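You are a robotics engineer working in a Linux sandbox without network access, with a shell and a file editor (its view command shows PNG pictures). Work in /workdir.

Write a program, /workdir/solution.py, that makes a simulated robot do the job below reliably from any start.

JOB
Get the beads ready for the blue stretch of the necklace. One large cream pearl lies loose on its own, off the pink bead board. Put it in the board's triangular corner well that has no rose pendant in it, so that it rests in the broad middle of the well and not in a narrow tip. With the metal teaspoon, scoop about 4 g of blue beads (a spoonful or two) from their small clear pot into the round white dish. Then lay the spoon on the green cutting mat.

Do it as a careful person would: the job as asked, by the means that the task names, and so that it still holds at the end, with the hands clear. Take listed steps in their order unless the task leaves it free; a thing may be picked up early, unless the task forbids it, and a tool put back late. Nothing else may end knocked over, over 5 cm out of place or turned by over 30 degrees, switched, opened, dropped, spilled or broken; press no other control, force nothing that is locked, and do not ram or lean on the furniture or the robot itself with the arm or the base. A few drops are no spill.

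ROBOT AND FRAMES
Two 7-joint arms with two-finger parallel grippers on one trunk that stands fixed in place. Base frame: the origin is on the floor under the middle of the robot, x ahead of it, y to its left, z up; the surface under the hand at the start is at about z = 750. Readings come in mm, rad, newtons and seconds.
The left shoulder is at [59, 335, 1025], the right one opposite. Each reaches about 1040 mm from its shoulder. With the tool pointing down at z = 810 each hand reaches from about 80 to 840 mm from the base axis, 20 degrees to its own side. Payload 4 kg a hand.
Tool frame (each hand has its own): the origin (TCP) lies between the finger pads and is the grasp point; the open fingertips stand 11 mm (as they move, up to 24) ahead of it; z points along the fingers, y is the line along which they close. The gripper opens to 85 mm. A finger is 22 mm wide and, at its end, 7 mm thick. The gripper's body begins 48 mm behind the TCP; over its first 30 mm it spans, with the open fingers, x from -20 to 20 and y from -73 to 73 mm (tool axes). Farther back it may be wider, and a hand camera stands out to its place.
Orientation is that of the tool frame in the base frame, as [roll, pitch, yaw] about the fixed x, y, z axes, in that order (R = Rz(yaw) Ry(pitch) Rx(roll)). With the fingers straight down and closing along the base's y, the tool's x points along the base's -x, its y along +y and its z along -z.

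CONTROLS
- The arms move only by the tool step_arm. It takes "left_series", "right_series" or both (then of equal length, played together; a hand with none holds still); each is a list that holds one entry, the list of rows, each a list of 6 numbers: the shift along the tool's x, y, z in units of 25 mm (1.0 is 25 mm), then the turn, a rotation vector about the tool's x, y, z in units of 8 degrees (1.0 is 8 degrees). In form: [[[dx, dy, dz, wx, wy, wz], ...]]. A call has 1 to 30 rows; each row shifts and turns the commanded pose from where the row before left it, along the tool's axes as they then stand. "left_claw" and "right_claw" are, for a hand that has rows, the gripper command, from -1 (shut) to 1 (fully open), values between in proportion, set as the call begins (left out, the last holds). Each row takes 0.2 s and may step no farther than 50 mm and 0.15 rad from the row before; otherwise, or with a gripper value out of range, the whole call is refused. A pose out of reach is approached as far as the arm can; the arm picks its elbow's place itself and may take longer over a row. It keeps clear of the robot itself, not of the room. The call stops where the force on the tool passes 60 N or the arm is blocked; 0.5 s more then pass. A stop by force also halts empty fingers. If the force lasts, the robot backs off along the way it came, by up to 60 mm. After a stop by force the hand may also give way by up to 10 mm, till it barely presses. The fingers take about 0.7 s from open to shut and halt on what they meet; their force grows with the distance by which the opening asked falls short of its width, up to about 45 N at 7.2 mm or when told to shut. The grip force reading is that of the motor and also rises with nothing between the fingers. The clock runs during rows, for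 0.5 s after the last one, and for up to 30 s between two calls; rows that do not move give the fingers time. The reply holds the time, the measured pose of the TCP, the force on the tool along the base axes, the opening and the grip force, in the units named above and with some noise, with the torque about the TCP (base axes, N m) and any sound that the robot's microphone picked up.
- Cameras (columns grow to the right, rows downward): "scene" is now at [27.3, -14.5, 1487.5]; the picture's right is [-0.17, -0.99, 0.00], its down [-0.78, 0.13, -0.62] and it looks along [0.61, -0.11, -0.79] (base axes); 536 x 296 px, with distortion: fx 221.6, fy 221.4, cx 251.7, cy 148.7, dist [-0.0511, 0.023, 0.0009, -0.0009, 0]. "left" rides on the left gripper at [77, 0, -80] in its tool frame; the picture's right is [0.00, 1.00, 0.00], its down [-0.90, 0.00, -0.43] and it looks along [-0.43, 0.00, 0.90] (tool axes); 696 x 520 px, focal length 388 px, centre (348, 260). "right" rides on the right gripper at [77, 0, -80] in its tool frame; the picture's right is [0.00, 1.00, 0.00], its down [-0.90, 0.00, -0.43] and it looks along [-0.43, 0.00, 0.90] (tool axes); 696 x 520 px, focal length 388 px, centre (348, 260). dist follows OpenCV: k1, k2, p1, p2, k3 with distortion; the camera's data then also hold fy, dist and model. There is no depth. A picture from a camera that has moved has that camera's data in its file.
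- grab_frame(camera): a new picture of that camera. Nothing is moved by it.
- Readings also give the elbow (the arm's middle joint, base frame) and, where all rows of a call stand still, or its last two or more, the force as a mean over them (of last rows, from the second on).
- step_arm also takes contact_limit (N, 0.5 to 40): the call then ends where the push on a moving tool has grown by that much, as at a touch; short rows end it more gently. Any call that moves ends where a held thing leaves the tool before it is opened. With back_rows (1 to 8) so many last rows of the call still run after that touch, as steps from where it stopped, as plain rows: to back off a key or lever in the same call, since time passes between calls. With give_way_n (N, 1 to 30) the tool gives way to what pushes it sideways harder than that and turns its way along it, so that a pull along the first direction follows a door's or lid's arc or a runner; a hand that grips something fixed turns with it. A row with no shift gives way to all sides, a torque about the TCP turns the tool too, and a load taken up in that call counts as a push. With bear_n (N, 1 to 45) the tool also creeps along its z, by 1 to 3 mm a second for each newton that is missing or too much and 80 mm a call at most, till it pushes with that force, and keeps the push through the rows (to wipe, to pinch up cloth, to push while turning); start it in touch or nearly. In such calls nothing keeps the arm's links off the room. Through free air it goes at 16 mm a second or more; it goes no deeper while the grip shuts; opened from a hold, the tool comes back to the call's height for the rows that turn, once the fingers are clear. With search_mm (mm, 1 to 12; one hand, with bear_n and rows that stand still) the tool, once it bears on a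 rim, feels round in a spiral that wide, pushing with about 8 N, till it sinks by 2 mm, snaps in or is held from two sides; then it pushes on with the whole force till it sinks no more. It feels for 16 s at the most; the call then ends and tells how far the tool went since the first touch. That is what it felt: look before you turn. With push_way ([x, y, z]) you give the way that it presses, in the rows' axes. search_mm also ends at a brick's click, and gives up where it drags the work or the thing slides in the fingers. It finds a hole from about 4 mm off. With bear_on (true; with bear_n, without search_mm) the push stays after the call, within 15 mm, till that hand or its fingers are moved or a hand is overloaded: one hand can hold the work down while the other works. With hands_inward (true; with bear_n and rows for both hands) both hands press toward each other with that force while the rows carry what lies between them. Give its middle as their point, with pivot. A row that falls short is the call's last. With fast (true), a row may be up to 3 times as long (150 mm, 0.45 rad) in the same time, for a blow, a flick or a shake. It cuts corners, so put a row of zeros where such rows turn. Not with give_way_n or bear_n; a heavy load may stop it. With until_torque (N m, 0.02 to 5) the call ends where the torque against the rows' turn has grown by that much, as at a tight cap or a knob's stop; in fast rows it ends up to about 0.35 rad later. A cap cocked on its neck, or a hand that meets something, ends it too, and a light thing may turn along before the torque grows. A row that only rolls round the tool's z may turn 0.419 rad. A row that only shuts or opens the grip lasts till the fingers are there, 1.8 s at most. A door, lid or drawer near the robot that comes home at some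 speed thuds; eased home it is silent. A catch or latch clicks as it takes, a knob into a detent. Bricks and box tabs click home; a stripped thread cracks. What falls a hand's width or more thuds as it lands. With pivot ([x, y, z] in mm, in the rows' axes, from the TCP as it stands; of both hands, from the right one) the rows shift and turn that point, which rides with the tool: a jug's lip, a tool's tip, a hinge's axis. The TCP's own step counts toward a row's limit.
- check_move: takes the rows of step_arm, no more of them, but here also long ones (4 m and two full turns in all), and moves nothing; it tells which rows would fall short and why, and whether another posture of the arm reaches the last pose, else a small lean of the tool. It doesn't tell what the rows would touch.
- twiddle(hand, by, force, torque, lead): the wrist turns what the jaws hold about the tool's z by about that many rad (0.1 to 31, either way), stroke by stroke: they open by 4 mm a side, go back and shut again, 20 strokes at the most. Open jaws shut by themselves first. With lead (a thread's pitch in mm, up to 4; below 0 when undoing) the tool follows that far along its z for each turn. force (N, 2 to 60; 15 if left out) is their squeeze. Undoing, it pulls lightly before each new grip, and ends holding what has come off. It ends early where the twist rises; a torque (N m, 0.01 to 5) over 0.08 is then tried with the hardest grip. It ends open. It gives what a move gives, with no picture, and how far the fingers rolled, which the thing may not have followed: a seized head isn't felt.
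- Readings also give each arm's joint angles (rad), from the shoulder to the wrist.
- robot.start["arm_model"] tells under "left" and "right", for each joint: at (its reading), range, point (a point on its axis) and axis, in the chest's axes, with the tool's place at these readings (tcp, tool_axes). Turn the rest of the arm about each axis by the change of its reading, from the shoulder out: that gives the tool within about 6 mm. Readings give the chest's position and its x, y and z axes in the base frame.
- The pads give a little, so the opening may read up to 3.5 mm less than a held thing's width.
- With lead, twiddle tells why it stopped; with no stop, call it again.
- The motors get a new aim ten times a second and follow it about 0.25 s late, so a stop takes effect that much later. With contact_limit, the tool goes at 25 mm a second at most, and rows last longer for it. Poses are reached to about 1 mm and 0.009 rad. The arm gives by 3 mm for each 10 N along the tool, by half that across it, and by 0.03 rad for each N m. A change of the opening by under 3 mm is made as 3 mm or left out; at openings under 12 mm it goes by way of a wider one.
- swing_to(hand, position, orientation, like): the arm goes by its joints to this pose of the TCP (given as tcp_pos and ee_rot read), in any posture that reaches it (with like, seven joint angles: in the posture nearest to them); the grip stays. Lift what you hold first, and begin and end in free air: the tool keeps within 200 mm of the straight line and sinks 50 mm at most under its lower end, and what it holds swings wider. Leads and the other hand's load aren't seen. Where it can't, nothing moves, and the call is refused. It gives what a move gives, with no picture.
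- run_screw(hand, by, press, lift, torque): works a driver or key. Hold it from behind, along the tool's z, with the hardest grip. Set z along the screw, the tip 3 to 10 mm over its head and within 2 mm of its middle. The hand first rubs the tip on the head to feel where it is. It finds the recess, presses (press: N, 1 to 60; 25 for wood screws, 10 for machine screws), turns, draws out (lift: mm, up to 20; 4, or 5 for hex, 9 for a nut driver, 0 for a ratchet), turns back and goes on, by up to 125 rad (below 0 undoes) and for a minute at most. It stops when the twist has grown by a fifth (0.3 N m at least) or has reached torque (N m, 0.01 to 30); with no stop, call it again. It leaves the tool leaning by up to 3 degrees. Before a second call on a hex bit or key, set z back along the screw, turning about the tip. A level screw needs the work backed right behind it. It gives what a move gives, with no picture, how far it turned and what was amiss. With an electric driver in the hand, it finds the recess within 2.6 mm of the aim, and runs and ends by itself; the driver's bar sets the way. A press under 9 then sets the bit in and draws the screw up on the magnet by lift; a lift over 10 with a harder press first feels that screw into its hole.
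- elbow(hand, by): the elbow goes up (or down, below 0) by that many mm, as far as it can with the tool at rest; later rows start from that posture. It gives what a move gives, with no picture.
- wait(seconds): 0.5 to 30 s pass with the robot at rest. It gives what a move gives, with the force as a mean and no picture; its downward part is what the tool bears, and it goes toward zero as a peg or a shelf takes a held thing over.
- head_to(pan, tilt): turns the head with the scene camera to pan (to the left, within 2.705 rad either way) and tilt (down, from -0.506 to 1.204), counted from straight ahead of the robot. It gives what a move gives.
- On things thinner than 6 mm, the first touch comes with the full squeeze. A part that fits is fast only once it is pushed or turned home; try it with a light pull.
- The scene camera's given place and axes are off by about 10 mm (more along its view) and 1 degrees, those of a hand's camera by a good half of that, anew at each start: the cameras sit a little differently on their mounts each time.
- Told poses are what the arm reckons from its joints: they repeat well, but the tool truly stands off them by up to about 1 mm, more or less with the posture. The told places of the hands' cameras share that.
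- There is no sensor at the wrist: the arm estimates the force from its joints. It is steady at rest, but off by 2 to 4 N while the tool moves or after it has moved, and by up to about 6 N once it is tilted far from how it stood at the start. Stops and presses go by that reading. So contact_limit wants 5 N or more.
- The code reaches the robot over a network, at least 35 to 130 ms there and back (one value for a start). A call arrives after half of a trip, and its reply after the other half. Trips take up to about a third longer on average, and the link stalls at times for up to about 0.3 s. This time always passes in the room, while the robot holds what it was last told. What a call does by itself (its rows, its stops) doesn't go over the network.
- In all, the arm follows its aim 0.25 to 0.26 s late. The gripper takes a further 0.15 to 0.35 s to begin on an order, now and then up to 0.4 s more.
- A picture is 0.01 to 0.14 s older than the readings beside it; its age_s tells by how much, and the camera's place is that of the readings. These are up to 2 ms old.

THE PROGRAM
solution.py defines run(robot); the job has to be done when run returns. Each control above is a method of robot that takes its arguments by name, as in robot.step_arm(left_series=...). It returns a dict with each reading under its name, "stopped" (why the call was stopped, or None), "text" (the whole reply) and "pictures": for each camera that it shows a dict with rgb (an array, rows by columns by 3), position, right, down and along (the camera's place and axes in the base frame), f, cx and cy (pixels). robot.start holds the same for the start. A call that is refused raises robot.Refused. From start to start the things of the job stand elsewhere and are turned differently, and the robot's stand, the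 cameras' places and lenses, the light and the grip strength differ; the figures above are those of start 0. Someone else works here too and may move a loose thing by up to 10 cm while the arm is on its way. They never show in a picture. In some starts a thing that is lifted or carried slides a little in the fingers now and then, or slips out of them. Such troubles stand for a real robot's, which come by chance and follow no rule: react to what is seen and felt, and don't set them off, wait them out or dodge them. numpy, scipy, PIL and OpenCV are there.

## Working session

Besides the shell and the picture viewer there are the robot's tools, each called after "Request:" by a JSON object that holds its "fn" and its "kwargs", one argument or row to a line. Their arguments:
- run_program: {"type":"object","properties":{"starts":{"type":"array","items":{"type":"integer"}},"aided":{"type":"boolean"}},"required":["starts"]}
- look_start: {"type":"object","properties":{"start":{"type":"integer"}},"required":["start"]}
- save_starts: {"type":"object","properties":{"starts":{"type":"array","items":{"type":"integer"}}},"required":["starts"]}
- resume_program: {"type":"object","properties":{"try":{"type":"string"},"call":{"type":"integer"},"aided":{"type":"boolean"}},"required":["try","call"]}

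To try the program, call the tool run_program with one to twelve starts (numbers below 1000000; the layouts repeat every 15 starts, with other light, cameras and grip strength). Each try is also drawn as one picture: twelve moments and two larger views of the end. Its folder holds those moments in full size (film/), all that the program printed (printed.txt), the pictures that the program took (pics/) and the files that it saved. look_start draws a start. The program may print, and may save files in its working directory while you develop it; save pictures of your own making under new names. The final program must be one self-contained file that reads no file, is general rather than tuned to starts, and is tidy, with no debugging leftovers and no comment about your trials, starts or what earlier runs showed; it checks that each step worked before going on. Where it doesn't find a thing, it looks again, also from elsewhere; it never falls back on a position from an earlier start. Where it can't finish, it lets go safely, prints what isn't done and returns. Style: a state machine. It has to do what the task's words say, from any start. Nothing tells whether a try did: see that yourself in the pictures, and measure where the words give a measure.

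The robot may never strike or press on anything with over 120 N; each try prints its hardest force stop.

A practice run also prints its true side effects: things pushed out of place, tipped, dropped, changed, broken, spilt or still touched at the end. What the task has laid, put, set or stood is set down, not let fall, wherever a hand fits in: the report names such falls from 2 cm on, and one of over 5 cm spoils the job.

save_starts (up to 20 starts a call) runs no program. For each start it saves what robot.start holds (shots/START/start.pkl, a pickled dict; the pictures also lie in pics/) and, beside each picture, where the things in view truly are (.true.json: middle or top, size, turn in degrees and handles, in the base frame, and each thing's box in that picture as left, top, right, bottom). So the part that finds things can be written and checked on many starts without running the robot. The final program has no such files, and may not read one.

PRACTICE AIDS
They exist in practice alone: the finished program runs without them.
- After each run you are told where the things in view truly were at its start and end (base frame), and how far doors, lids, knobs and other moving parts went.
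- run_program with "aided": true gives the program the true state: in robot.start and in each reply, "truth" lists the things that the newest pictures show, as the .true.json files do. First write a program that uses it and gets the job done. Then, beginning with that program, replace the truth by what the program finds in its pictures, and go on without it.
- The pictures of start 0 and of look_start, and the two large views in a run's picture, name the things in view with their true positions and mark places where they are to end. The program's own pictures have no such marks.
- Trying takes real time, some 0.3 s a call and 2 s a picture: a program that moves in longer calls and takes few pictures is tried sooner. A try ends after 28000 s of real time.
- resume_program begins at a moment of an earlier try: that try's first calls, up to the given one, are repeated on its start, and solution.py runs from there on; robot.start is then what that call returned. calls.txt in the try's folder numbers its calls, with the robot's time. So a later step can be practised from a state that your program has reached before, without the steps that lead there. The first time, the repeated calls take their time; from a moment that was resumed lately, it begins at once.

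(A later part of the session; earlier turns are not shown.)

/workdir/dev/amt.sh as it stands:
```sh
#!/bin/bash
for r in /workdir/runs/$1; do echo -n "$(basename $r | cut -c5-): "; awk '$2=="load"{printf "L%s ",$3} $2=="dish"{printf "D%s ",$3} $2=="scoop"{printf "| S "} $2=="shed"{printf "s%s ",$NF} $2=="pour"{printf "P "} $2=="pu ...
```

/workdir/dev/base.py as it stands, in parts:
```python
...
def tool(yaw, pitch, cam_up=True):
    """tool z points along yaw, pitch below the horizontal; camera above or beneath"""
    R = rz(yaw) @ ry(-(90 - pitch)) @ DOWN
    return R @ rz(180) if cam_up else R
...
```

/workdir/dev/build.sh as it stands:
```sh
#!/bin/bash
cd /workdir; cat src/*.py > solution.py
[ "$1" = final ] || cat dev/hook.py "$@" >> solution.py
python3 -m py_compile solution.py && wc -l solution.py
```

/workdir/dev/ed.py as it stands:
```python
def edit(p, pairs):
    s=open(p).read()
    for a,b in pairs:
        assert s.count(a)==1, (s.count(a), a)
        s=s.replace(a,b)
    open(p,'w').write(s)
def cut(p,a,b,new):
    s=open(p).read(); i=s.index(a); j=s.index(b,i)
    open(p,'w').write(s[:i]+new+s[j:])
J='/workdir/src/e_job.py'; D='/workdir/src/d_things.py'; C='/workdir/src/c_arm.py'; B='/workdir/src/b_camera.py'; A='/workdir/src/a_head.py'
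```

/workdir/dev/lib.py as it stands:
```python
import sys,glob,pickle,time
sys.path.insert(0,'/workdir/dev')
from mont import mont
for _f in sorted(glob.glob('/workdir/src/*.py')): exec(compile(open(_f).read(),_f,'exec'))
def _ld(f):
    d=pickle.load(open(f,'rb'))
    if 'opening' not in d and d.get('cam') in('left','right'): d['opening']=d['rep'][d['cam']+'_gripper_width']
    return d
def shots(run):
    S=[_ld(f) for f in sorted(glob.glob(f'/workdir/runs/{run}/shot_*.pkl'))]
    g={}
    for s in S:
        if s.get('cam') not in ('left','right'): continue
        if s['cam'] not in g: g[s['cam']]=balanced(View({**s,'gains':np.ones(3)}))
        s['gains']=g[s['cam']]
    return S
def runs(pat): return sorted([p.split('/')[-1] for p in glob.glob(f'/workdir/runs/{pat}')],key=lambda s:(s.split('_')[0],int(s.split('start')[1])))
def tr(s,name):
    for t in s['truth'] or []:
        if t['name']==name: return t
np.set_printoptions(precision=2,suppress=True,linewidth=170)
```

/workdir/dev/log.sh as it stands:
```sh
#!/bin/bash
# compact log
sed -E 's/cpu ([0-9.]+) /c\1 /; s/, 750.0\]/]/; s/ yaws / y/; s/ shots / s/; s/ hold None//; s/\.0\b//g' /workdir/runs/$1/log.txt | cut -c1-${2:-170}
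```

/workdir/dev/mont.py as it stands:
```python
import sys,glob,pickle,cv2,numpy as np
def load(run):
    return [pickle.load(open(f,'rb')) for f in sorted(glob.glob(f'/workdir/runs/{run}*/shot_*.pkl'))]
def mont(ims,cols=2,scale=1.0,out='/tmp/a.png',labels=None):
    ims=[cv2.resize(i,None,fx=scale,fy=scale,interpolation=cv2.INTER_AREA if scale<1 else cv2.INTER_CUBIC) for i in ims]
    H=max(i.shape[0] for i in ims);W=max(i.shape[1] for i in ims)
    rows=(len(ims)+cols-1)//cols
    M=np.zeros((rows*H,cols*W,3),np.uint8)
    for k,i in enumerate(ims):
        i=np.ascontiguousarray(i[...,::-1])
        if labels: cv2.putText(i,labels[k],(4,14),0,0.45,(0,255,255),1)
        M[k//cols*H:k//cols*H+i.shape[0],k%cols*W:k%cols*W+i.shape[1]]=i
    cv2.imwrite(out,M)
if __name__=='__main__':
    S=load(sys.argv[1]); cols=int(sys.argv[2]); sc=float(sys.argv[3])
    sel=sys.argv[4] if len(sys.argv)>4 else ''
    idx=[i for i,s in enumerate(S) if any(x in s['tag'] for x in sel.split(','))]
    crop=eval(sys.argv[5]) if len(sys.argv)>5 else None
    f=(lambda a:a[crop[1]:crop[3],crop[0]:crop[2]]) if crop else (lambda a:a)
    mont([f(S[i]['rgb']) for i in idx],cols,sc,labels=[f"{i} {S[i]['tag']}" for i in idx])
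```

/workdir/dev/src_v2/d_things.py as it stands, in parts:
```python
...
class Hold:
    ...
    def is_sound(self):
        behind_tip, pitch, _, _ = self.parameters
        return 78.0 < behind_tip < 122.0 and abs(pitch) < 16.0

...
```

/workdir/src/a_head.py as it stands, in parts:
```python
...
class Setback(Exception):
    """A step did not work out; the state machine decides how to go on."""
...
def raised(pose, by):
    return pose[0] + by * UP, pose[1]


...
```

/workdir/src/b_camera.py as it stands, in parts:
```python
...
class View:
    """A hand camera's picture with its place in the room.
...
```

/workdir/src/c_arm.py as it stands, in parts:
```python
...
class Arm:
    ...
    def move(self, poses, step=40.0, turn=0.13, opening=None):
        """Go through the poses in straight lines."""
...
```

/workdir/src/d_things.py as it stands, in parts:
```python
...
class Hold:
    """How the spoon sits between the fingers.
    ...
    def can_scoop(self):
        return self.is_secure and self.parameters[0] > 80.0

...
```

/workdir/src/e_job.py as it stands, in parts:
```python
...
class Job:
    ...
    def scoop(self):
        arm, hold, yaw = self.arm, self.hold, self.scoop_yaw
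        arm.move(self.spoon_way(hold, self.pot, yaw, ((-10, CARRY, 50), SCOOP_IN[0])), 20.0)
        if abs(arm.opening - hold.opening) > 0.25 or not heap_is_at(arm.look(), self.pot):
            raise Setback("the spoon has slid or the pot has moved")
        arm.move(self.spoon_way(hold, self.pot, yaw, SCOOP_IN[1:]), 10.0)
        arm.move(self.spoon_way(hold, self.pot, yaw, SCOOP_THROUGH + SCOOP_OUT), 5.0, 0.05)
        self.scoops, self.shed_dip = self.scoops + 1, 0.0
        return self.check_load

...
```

```bash
cd /workdir; dev/amt.sh '024*' 300; dev/log.sh 024_start28 150 | sed -n 7,60p; dev/log.sh 024_start23 120 | sed -n 5,16p
```

```text
start16: sw sw T | S L12 L0 P D15 D15 | S L15 ~7.2 s43.0 L2 L0 P D17 D17  end 255.2
start21: T | S L15 L0 P D17 D18  end 175.8
start22: T | S L13 L0 P D15 D15 | S L9 s43.0 L9 s45.5 L2 L0 P D17 D17  end 229.5
start23: ! SH SH T | S L13 L0 P D12 D13 | S L10 s40.333333333333336 L9 s42.833333333333336 L3 L0 P D15 D14 | S L9 s43.0 L3 L0 P D17 D18  end 336.3
start24: T ~7.7 | S L10 L0 P D10 D10 | S L16 s36.0 L12 s38.5 L9 s41.0 L9 s43.5 L9 s46.0 L2 L0 P D12 D13 | S L12 s40.333333333333336 L6 L0 P D17 D17  end 292.4
start25: sw T | S L16 L0 P D14 D14 | S L12 s41.666666666666664 L3 L0 P D17 D17  end 223.1
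start26: SH T | S L12 L0 P D12 D12 | S L10 ~7.2 ~6.8 s39.0 L6 ~6.5 L0 P D17 D17  end 245.4
start27: SH T | S L18 ~7.2 L0 P D14 D14 | S L12 s41.666666666666664 L3 ~6.7 L0 P D17 D18  end 253.0
start28: SH ~0.0 ! T T | S L16 L0 P D15 D15 ~7.2 | S L7 s43.0 L0 ~7.5 ~7.2 ! | S L6 s45.5 L0 ~6.7 | S L2 ! P ! PB T T L0 D17 D17  end 364.6
start29: SH T ~7.6 | S L10 L0 P D11 D11 | S L13 s37.5 L6 L0 P D16 D16  end 252.6
 119.4 shift_spoon left c0.7 s18 pot [538.8, -31.3] w 22.9 beads 0 y[0, 0] dip 0
 123.5 plan_spoon right c0.7 s18 pot [538.8, -31.3] w 85.3 beads 0 y[0, 0] dip 0
 146.2 slide 7.5 0
 147.8 SETBACK stopped in row 7 (right hand): the held thing left the tool; the commanded pose is now the measured one
 147.8 take_spoon right c0.7 s20 pot [538.8, -31.3] hold [98, 0, 0, 0] w 0 beads 0 y[0, 0] dip 0
 150.9 recover right c0 s20 pot [538.8, -31.3] w 6.1 beads 0 y[0, 0] dip 0
 170.3 plan_spoon right c1.4 s21 pot [538.8, -31.3] w 84.7 beads 0 y[0, 0] dip 0
 196.5 take_spoon right c0.7 s24 pot [538.8, -31.3] hold [98, 0, 0, 0] w 7.5 beads 0 y[0, 0] dip 0
 200.5 aim_at_pot right c0.5 s25 pot [533.8, -27.6] hold [97, -0.7, -1.2, -0] w 7.5 beads 0 y[105, 105] dip 0
 213.6 scoop right c0 s26 pot [533.8, -27.6] hold [97, -0.7, -1.2, -0] w 7.5 beads 0 y[105, 105] dip 0
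 213.6    load 16
 213.6 check_load right c0.1 s27 pot [533.8, -27.6] hold [95.3, -4.5, -0.5, -0] w 7.5 beads 0 y[105, 105] dip 0
 227.1    load 0
 227.1 pour right c0.2 s29 pot [533.8, -27.6] hold [95.3, -4.5, -0.5, -0] w 7.5 beads 0 y[105, 120] dip 0
 229.1    dish 15
 230.8    dish 15
 230.8 weigh right c0.2 s31 pot [533.8, -27.6] hold [95.3, -4.5, -0.5, -0] w 7.5 beads 15 y[105, 120] dip 0
 233.4 aim_at_pot right c0.5 s32 pot [528.5, -32.7] hold [94.4, 13.3, 0.6, -0] w 7.5 beads 15 y[120, 120] dip 0
 236.9 slide 7.5 7.2
 246.3 scoop right c0 s33 pot [528.5, -32.7] hold [94.4, 13.3, 0.6, -0] w 7.2 beads 15 y[120, 120] dip 0
 246.3    load 7
 246.3 check_load right c0.1 s34 pot [528.5, -32.7] hold [89.3, 9.2, 0.8, 0] w 7.2 beads 15 y[120, 120] dip 0
 255.8 shed right c0.1 s34 pot [528.5, -32.7] hold [89.3, 9.2, 0.8, 0] w 7.2 beads 15 y[120, 120] dip 43
 255.8    load 0
 255.8 check_load right c0.1 s35 pot [528.5, -32.7] hold [91.7, 13.9, 0.9, 0] w 7.2 beads 15 y[120, 120] dip 43
 255.8 slide 7.2 7.5
 258.4 aim_at_pot right c0.5 s36 pot [527.2, -32.3] hold [89.5, 14.3, 0.5, 0] w 7.5 beads 15 y[90, 90] dip 43
 258.4 slide 7.5 7.2
 260.6 SETBACK the spoon has slid or the pot has moved
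 260.6 scoop right c0 s36 pot [527.2, -32.3] hold [89.5, 14.3, 0.5, 0] w 7.2 beads 15 y[90, 90] dip 43
 261.8 recover right c0 s36 pot [527.2, -32.3] hold [89.5, 14.3, 0.5, 0] w 7.2 beads 15 y[90, 90] dip 43
 261.8    load 6
 261.8 check_load right c0.1 s37 pot [527.2, -32.3] hold [87.9, 14.1, 0.8, 0] w 7.2 beads 15 y[90, 90] dip 43
 274.2 shed right c0.1 s37 pot [527.2, -32.3] hold [87.9, 14.1, 0.8, 0] w 7.2 beads 15 y[90, 90] dip 45.5
 274.2    load 0
 274.2 check_load right c0.1 s38 pot [527.2, -32.3] hold [89.7, 15, 0.8, 0] w 7.2 beads 15 y[90, 90] dip 45.5
 276.8 aim_at_pot right c0.5 s39 pot [527.6, -32.7] hold [89.7, 15.2, 0.6, 0] w 7.2 beads 15 y[90, 90] dip 45.5
 287.2 slide 7.2 6.7
 290.1 scoop right c0 s40 pot [527.6, -32.7] hold [89.7, 15.2, 0.6, 0] w 6.7 beads 15 y[90, 90] dip 0
 290.1    load 2
 290.1 check_load right c0.1 s41 pot [527.6, -32.7] hold [89.9, 16.5, 0.4, 0] w 6.7 beads 15 y[90, 90] dip 0
 302.4 SETBACK the right hand fell short of its aim
 302.4 pour right c0.1 s42 pot [527.6, -32.7] hold [89.9, 16.5, 0.4, 0] w 6.7 beads 15 y[90, 90] dip 0
 303.6 SETBACK the right hand fell short of its aim
 303.6 recover right c0 s42 pot [527.6, -32.7] hold [89.9, 16.5, 0.4, 0] w 6.7 beads 15 y[90, 90] dip 0
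 304.5 recover right c0 s42 pot [527.6, -32.7] hold [89.9, 16.5, 0.4, 0] w 6.7 beads 15 y[90, 90] dip 0
 318.2 put_back right c0.4 s43 pot [527.6, -32.7] w 22.9 beads 15 y[90, 90] dip 0
 318.2 plan_spoon right c0.5 s43 pot [527.6, -32.7] w 22.9 beads 15 y[90, 90] dip 0
 320.6 take_spoon right c0.6 s44 pot [527.6, -32.7] w 60 beads 15 y[90, 90] dip 0
 320.6 plan_spoon right c0.6 s44 pot [527.6, -32.7] w 60 beads 15 y[90, 90] dip 0
 341.6 take_spoon right c0.7 s47 pot [527.6, -32.7] hold [98, 0, 0, 0] w 7.5 beads 15 y[90, 90] dip 0
 341.6    load 0
 341.6 check_load right c0.1 s48 pot [527.6, -32.7] hold [97, -1.2, 1, 0] w 7.5 beads 15 y[90, 90] dip 0
 344    dish 17
  90 check_pearl right c0.1 s17 pot [444.6, -21.7] w 85.3 beads 0 y[0, 0] dip 0
  90 plan_spoon right c1.4 s17 pot [444.6, -21.7] w 85.3 beads 0 y[0, 0] dip 0
 109 SETBACK the fingers missed
 109 shift_spoon left c0.7 s18 pot [444.6, -21.7] w 0 beads 0 y[0, 0] dip 0
 113.1 recover left c0 s18 pot [444.6, -21.7] w 5.9 beads 0 y[0, 0] dip 0
 118.3 plan_spoon left c2.4 s19 pot [444.6, -21.7] w 84.8 beads 0 y[0, 0] dip 0
 153.1 shift_spoon left c0.7 s20 pot [444.6, -21.7] w 22.7 beads 0 y[0, 0] dip 0
 156.6 plan_spoon right c0.6 s20 pot [444.6, -21.7] w 85.3 beads 0 y[0, 0] dip 0
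 181.6 take_spoon right c0.7 s23 pot [444.6, -21.7] hold [98, 0, 0, 0] w 7.6 beads 0 y[0, 0] dip 0
 185.6 aim_at_pot right c0.4 s24 pot [444.3, -17.2] hold [96.6, -1.9, -1, -0] w 7.6 beads 0 y[120, 120] dip 0
 199 scoop right c0 s25 pot [444.3, -17.2] hold [96.6, -1.9, -1, -0] w 7.6 beads 0 y[120, 120] dip 0
 199    load 13
```

View /workdir/runs/024_start28/film.png

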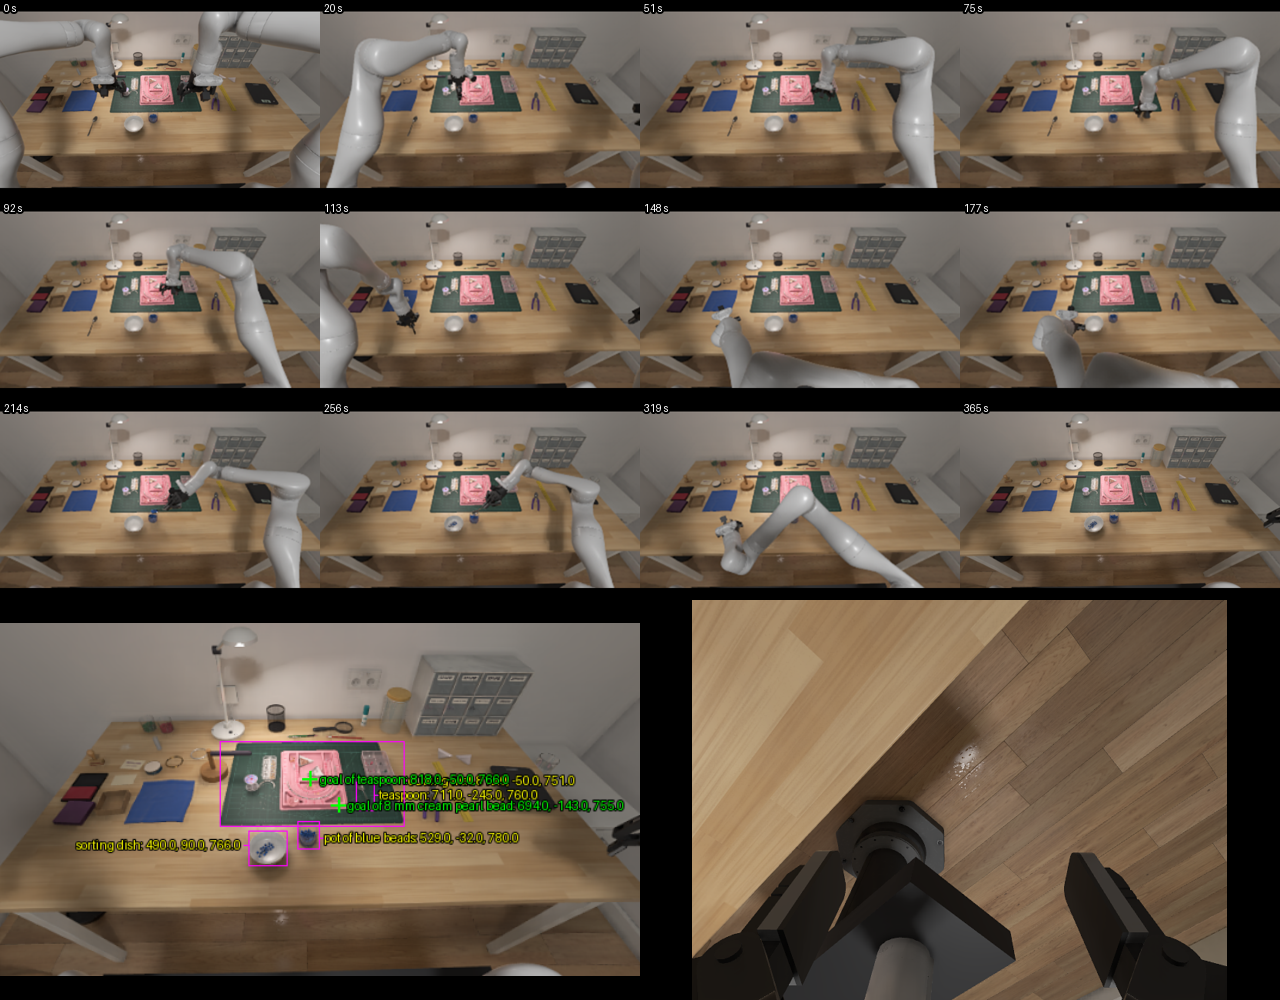

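```bash
cd /workdir && cat dev/crops.py; python3 dev/crops.py 024_start28 all 200,40,500,400 6 0.8 27,38; python3 - <<'EOF'
exec(open('/workdir/dev/lib.py').read())
S=shots('024_start28')
for i in range(24,44):
    s=S[i]; t=tr(s,'teaspoon')
    if not t or not s['hold']: continue
    v=View(s,s['mount'])
    loc=v.tool.T@(np.array(t['centre'])-v.tcp)
    print(i,s['tag'],s['time'],s['opening'],np.round(s['hold'],1),'centre in tool',loc, {k:t[k] for k in t if k not in('name','centre','box')} if i==24 else '')
EOF
```

```text
exec(open('/workdir/dev/lib.py').read())
run=sys.argv[1]; tags=sys.argv[2].split(','); box=eval(sys.argv[3]); cols=int(sys.argv[4]); sc=float(sys.argv[5])
lo,hi=eval(sys.argv[6]) if len(sys.argv)>6 else (0,999)
ims=[];lab=[]
for r in runs(run):
  for i,s in enumerate(shots(r)):
    if (s['tag'] in tags or tags==['all']) and lo<=i<=hi:
        im=s['rgb'][box[1]:box[3],box[0]:box[2]]
        g=min(2.0,130/np.median(s['rgb'][:300]))
        ims.append(np.clip(im*max(1,g),0,255).astype(np.uint8)); l=f"{r.split('start')[1]}:{i} {s['tag'][:7]} d{s.get('dip',0):.0f}"
        if s['hold'] and s['tag'] in('check_load','pour','shed'): l+=' L%d'%Hold(*s['hold']).load(View(s,s['mount']))
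        lab.append(l)
mont(ims,cols,sc,labels=lab)
24 aim_at_pot 200.5 7.5 [98.  0.  0.  0.] centre in tool [13.01  0.46 38.85] {'size': [140.0, 29.0, 14.0], 'yaw': 103.0, 'tilt': 30, 'foot_top_z': [822.0, 905.0], 'handles': [[603.0, -66.0, 873.0]]}
25 scoop 202.8 7.5 [97.  -0.7 -1.2 -0. ] centre in tool [13.22  0.04 39.25] 
26 check_load 213.6 7.5 [97.  -0.7 -1.2 -0. ] centre in tool [12.48  0.11 39.16] 
27 pour 216.4 7.5 [95.3 -4.5 -0.5 -0. ] centre in tool [12.41  0.14 38.62] 
28 pour 227.1 7.5 [95.3 -4.5 -0.5 -0. ] centre in tool [ 8.93 -1.   39.42] 
29 weigh 229.1 7.5 [95.3 -4.5 -0.5 -0. ] centre in tool [ 9.06 -0.21 39.21] 
30 weigh 230.8 7.5 [95.3 -4.5 -0.5 -0. ] centre in tool [ 8.78 -0.27 38.93] 
31 aim_at_pot 233.4 7.5 [95.3 -4.5 -0.5 -0. ] centre in tool [ 8.11 -0.6  37.29] 
32 scoop 235.5 7.5 [94.4 13.3  0.6 -0. ] centre in tool [ 7.45 -0.49 36.88] 
33 check_load 246.3 7.2 [94.4 13.3  0.6 -0. ] centre in tool [ 7.04 -0.81 32.09] 
34 check_load 255.8 7.2 [89.3  9.2  0.8  0. ] centre in tool [ 7.21 -0.   32.13] 
35 aim_at_pot 258.4 7.5 [91.7 13.9  0.9  0. ] centre in tool [ 7.56 -0.17 28.08] 
36 check_load 261.8 7.2 [89.5 14.3  0.5  0. ] centre in tool [ 7.68 -0.08 26.68] 
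37 check_load 274.2 7.2 [87.9 14.1  0.8  0. ] centre in tool [ 7.74 -0.06 26.59] 
38 aim_at_pot 276.8 7.2 [89.7 15.   0.8  0. ] centre in tool [ 8.7  -0.93 26.28] 
39 scoop 279.1 7.2 [89.7 15.2  0.6  0. ] centre in tool [ 8.7  -0.77 20.74] 
40 check_load 290.1 6.7 [89.7 15.2  0.6  0. ] centre in tool [ 8.32 -0.78 20.09] 
41 pour 292.9 6.7 [89.9 16.5  0.4  0. ] centre in tool [ 7.99 -0.57 19.69] 
42 put_back 309.6 6.7 [89.9 16.5  0.4  0. ] centre in tool [ 7.87 -1.31 19.46] 
```

View /tmp/a.png

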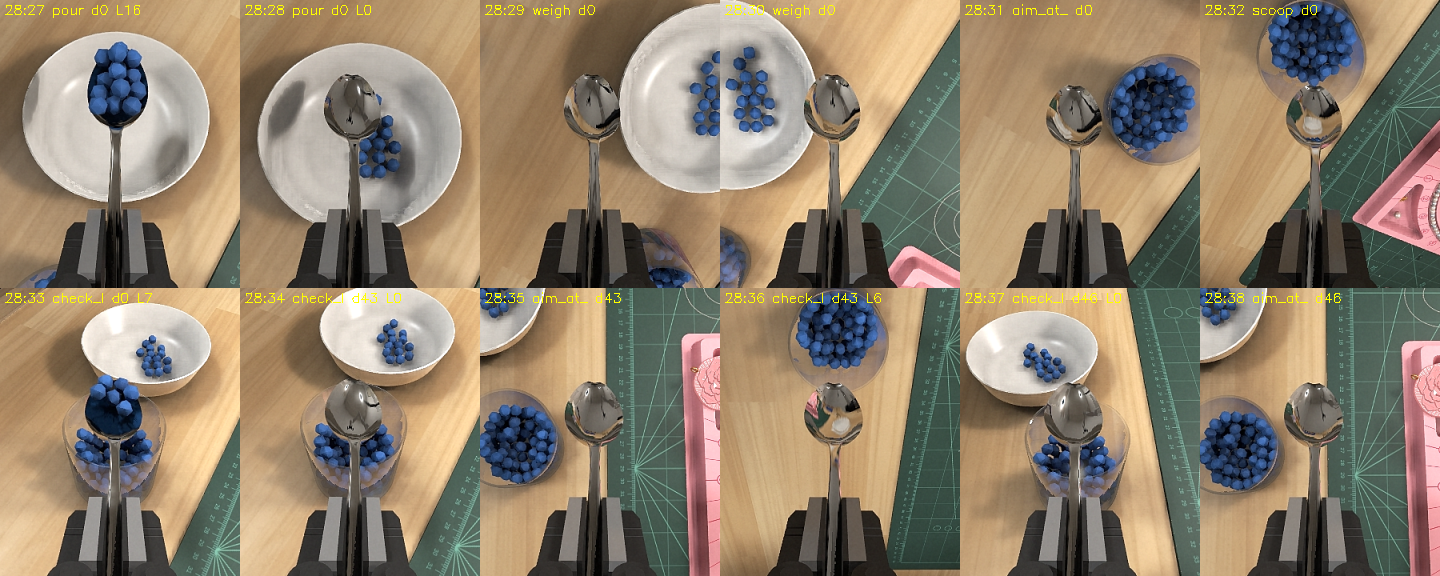

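```bash
cd /workdir && cat dev/holds.py; python3 - <<'EOF'
exec(open('/workdir/dev/lib.py').read())
for r in ['024_start28','024_start26','024_start27','024_start16']:
  S=shots(r); last=None
  for i,s in enumerate(S[:-1]):
    t=tr(s,'teaspoon')
    if not t or not s['hold'] or s['tag'] not in('check_load','aim_at_pot') or not S[i+1]['hold']: continue
    v=View(s,s['mount']); h=Hold(*S[i+1]['hold'])
    c=np.array(t['centre']); hd=np.array(t['handles'][0]); 
    lc=v.tool.T@(c-v.tcp); lh=v.tool.T@(hd-v.tcp)
    d=(lc-lh)/np.linalg.norm(lc-lh)
    print(r[-2:],i,s['tag'][:5],s['opening'],np.round(h.parameters[:2],1),'c',lc[[0,2]].round(1),'h',lh[[0,2]].round(1),'ang %.1f'%np.degrees(np.arctan2(d[0],d[2])),'tilt',t.get('tilt'),'tip est',h.tip[[0,2]].round(1),'true~',(lc+70*d)[[0,2]].round(1))
EOF
```

```text
exec(open('/workdir/dev/lib.py').read())
for r in runs(sys.argv[1]):
  h=None
  for i,s in enumerate(shots(r)):
    if not s['hold']: h=None; continue
    if s['tag'] not in sys.argv[2].split(','): continue
    v=View(s,s['mount'])
    if h is None: h=Hold(opening=s['opening'])
    if s['opening']<4: continue
    t0=time.time(); f=h.felt(s['opening'])
    sh=[]; _f=fit_outline
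    def spy(*a):
        o=_f(*a); sh.append(round(o[1],2)); return o
    fit_outline=spy; m=f.seen(v,4.0) if h.parameters[3]==0 else f.seen(v); fit_outline=_f
    h=m or f
    t=tr(s,'teaspoon'); ax=v.tool@h.axes; c=v.tcp+v.tool@h.tip+ax@[-70,0,-1.5]
    print(r[9:],i,s['tag'][:6],s['opening'],np.round(h.parameters,1),'OK' if m else 'none',max(sh),len(sh),'err',np.round(ax.T@(c-t['centre']),1),'tilt %.0f/%d'%(np.degrees(np.arccos(ax[2,2])),t['tilt']),'L',h.load(v))
28 24 aim_a 7.5 [97.  -0.7] c [13.  38.8] h [-1.5 25.6] ang 47.7 tilt 30 tip est [64.1 85.9] true~ [64.7 86. ]
28 26 check 7.5 [95.3 -4.5] c [12.5 39.2] h [-1.6 25.5] ang 45.9 tilt 1 tip est [67.2 80.1] true~ [62.8 87.8]
28 31 aim_a 7.5 [94.4 13.3] c [ 8.1 37.3] h [-2.  20.2] ang 30.6 tilt 51 tip est [44.4 98.8] true~ [43.7 97.6]
28 33 check 7.2 [89.3  9.2] c [ 7.  32.1] h [-2.  15.5] ang 28.7 tilt 9 tip est [47.  90.8] true~ [40.6 93.5]
28 34 check 7.2 [91.7 13.9] c [ 7.2 32.1] h [-1.9 14.4] ang 27.1 tilt 12 tip est [42.2 97. ] true~ [39.1 94.4]
28 35 aim_a 7.5 [89.5 14.3] c [ 7.6 28.1] h [-1.1 10.7] ang 26.5 tilt 35 tip est [40.6 95.5] true~ [38.8 90.7]
28 36 check 7.2 [87.9 14.1] c [ 7.7 26.7] h [-0.4  9. ] ang 24.7 tilt 78 tip est [40.  93.9] true~ [37.  90.3]
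28 37 check 7.2 [89.7 15. ] c [ 7.7 26.6] h [-0.4  9.3] ang 25.1 tilt 10 tip est [39.7 96.1] true~ [37.5 90. ]
28 38 aim_a 7.2 [89.7 15.2] c [ 8.7 26.3] h [-0.1  9.6] ang 27.9 tilt 35 tip est [39.5 96.3] true~ [41.4 88. ]
28 40 check 6.7 [89.9 16.5] c [ 8.3 20.1] h [-3.4  3.8] ang 35.6 tilt 12 tip est [37.8 97.5] true~ [49.  76.9]
28 47 check 7.5 [97.  -1.2] c [12.2 38.3] h [-1.4 24.9] ang 45.3 tilt 6 tip est [64.6 85.4] true~ [61.9 87.6]
26 21 aim_a 7.6 [96.9 -0.7] c [12.5 38.6] h [-1.5 25.5] ang 47.0 tilt 30 tip est [64.1 86. ] true~ [63.7 86.3]
26 23 check 7.6 [93.  -0.4] c [ 8.2 36. ] h [-4.7 22.1] ang 42.7 tilt 3 tip est [60.9 83.6] true~ [55.7 87.4]
26 28 aim_a 7.6 [92.6  0.2] c [ 8.2 35.7] h [-5.  22.9] ang 45.7 tilt 31 tip est [60.  83.9] true~ [58.2 84.5]
26 30 check 7.6 [93.1 -0.8] c [ 8.9 35.3] h [-4.4 21.8] ang 44.7 tilt 3 tip est [61.5 83.1] true~ [58.1 85. ]
26 31 check 6.8 [83.  -2.9] c [ 2.8 29. ] h [-11.5  16.5] ang 49.0 tilt 3 tip est [56.3 73.8] true~ [55.6 74.9]
27 22 aim_a 7.7 [96.5 -1.2] c [13.  39.2] h [-1.2 24.9] ang 44.7 tilt 30 tip est [64.4 85.1] true~ [62.2 89. ]
27 24 check 7.7 [95.8 -3.2] c [13.4 39.1] h [-0.9 25.5] ang 46.4 tilt 1 tip est [66.1 82.1] true~ [64.1 87.3]
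27 29 aim_a 7.2 [90.2  4.5] c [ 7.1 35.8] h [-5.7 20.9] ang 40.6 tilt 39 tip est [53.4 86.9] true~ [52.7 88.9]
27 31 check 7.2 [89.2  0.5] c [ 7.  36.2] h [-5.8 21.1] ang 40.2 tilt 2 tip est [57.3 81.9] true~ [52.2 89.6]
27 32 check 7.2 [86.4  4.9] c [ 3.7 32.9] h [-9.  18.5] ang 41.5 tilt 6 tip est [50.4 84.4] true~ [50.1 85.3]
16 20 aim_a 7.6 [93.1 -0.8] c [ 9.9 37.1] h [-3.5 23.2] ang 44.0 tilt 32 tip est [61.4 83.2] true~ [58.5 87.4]
16 22 check 7.6 [92.7 -3.6] c [10.6 37.8] h [-3.5 24.1] ang 45.7 tilt 3 tip est [64.2 79.5] true~ [60.7 86.7]
16 27 aim_a 7.6 [92.8 -2.3] c [10.5 37. ] h [-3.2 22.9] ang 44.4 tilt 34 tip est [62.8 81.2] true~ [59.5 87. ]
16 29 check 7.6 [92.2 -6.8] c [10.7 36.8] h [-3.4 24. ] ang 47.6 tilt 3 tip est [67.1 75.2] true~ [62.4 84. ]
16 30 check 7.2 [90.7 -4.3] c [ 9.4 35.7] h [-4.9 21.9] ang 45.9 tilt 6 tip est [63.4 77.4] true~ [59.7 84.4]
```

```bash
cd /workdir && python3 - <<'EOF'
exec(open('dev/ed.py').read())
edit(D,[("""        return self.is_secure and self.parameters[0] > 80.0""",
"""        behind_tip, pitch, _, _ = self.parameters
        return self.is_secure and behind_tip > 80.0 and abs(pitch) < 11.0""")])
edit(J,[("""            raise Setback("the spoon has slid or the pot has moved")
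""","""            arm.move([raised(arm.pose, 20.0)], 20.0)
            return self.aim_at_pot
""")])
EOF
dev/build.sh
```

```text
1666 solution.py
```

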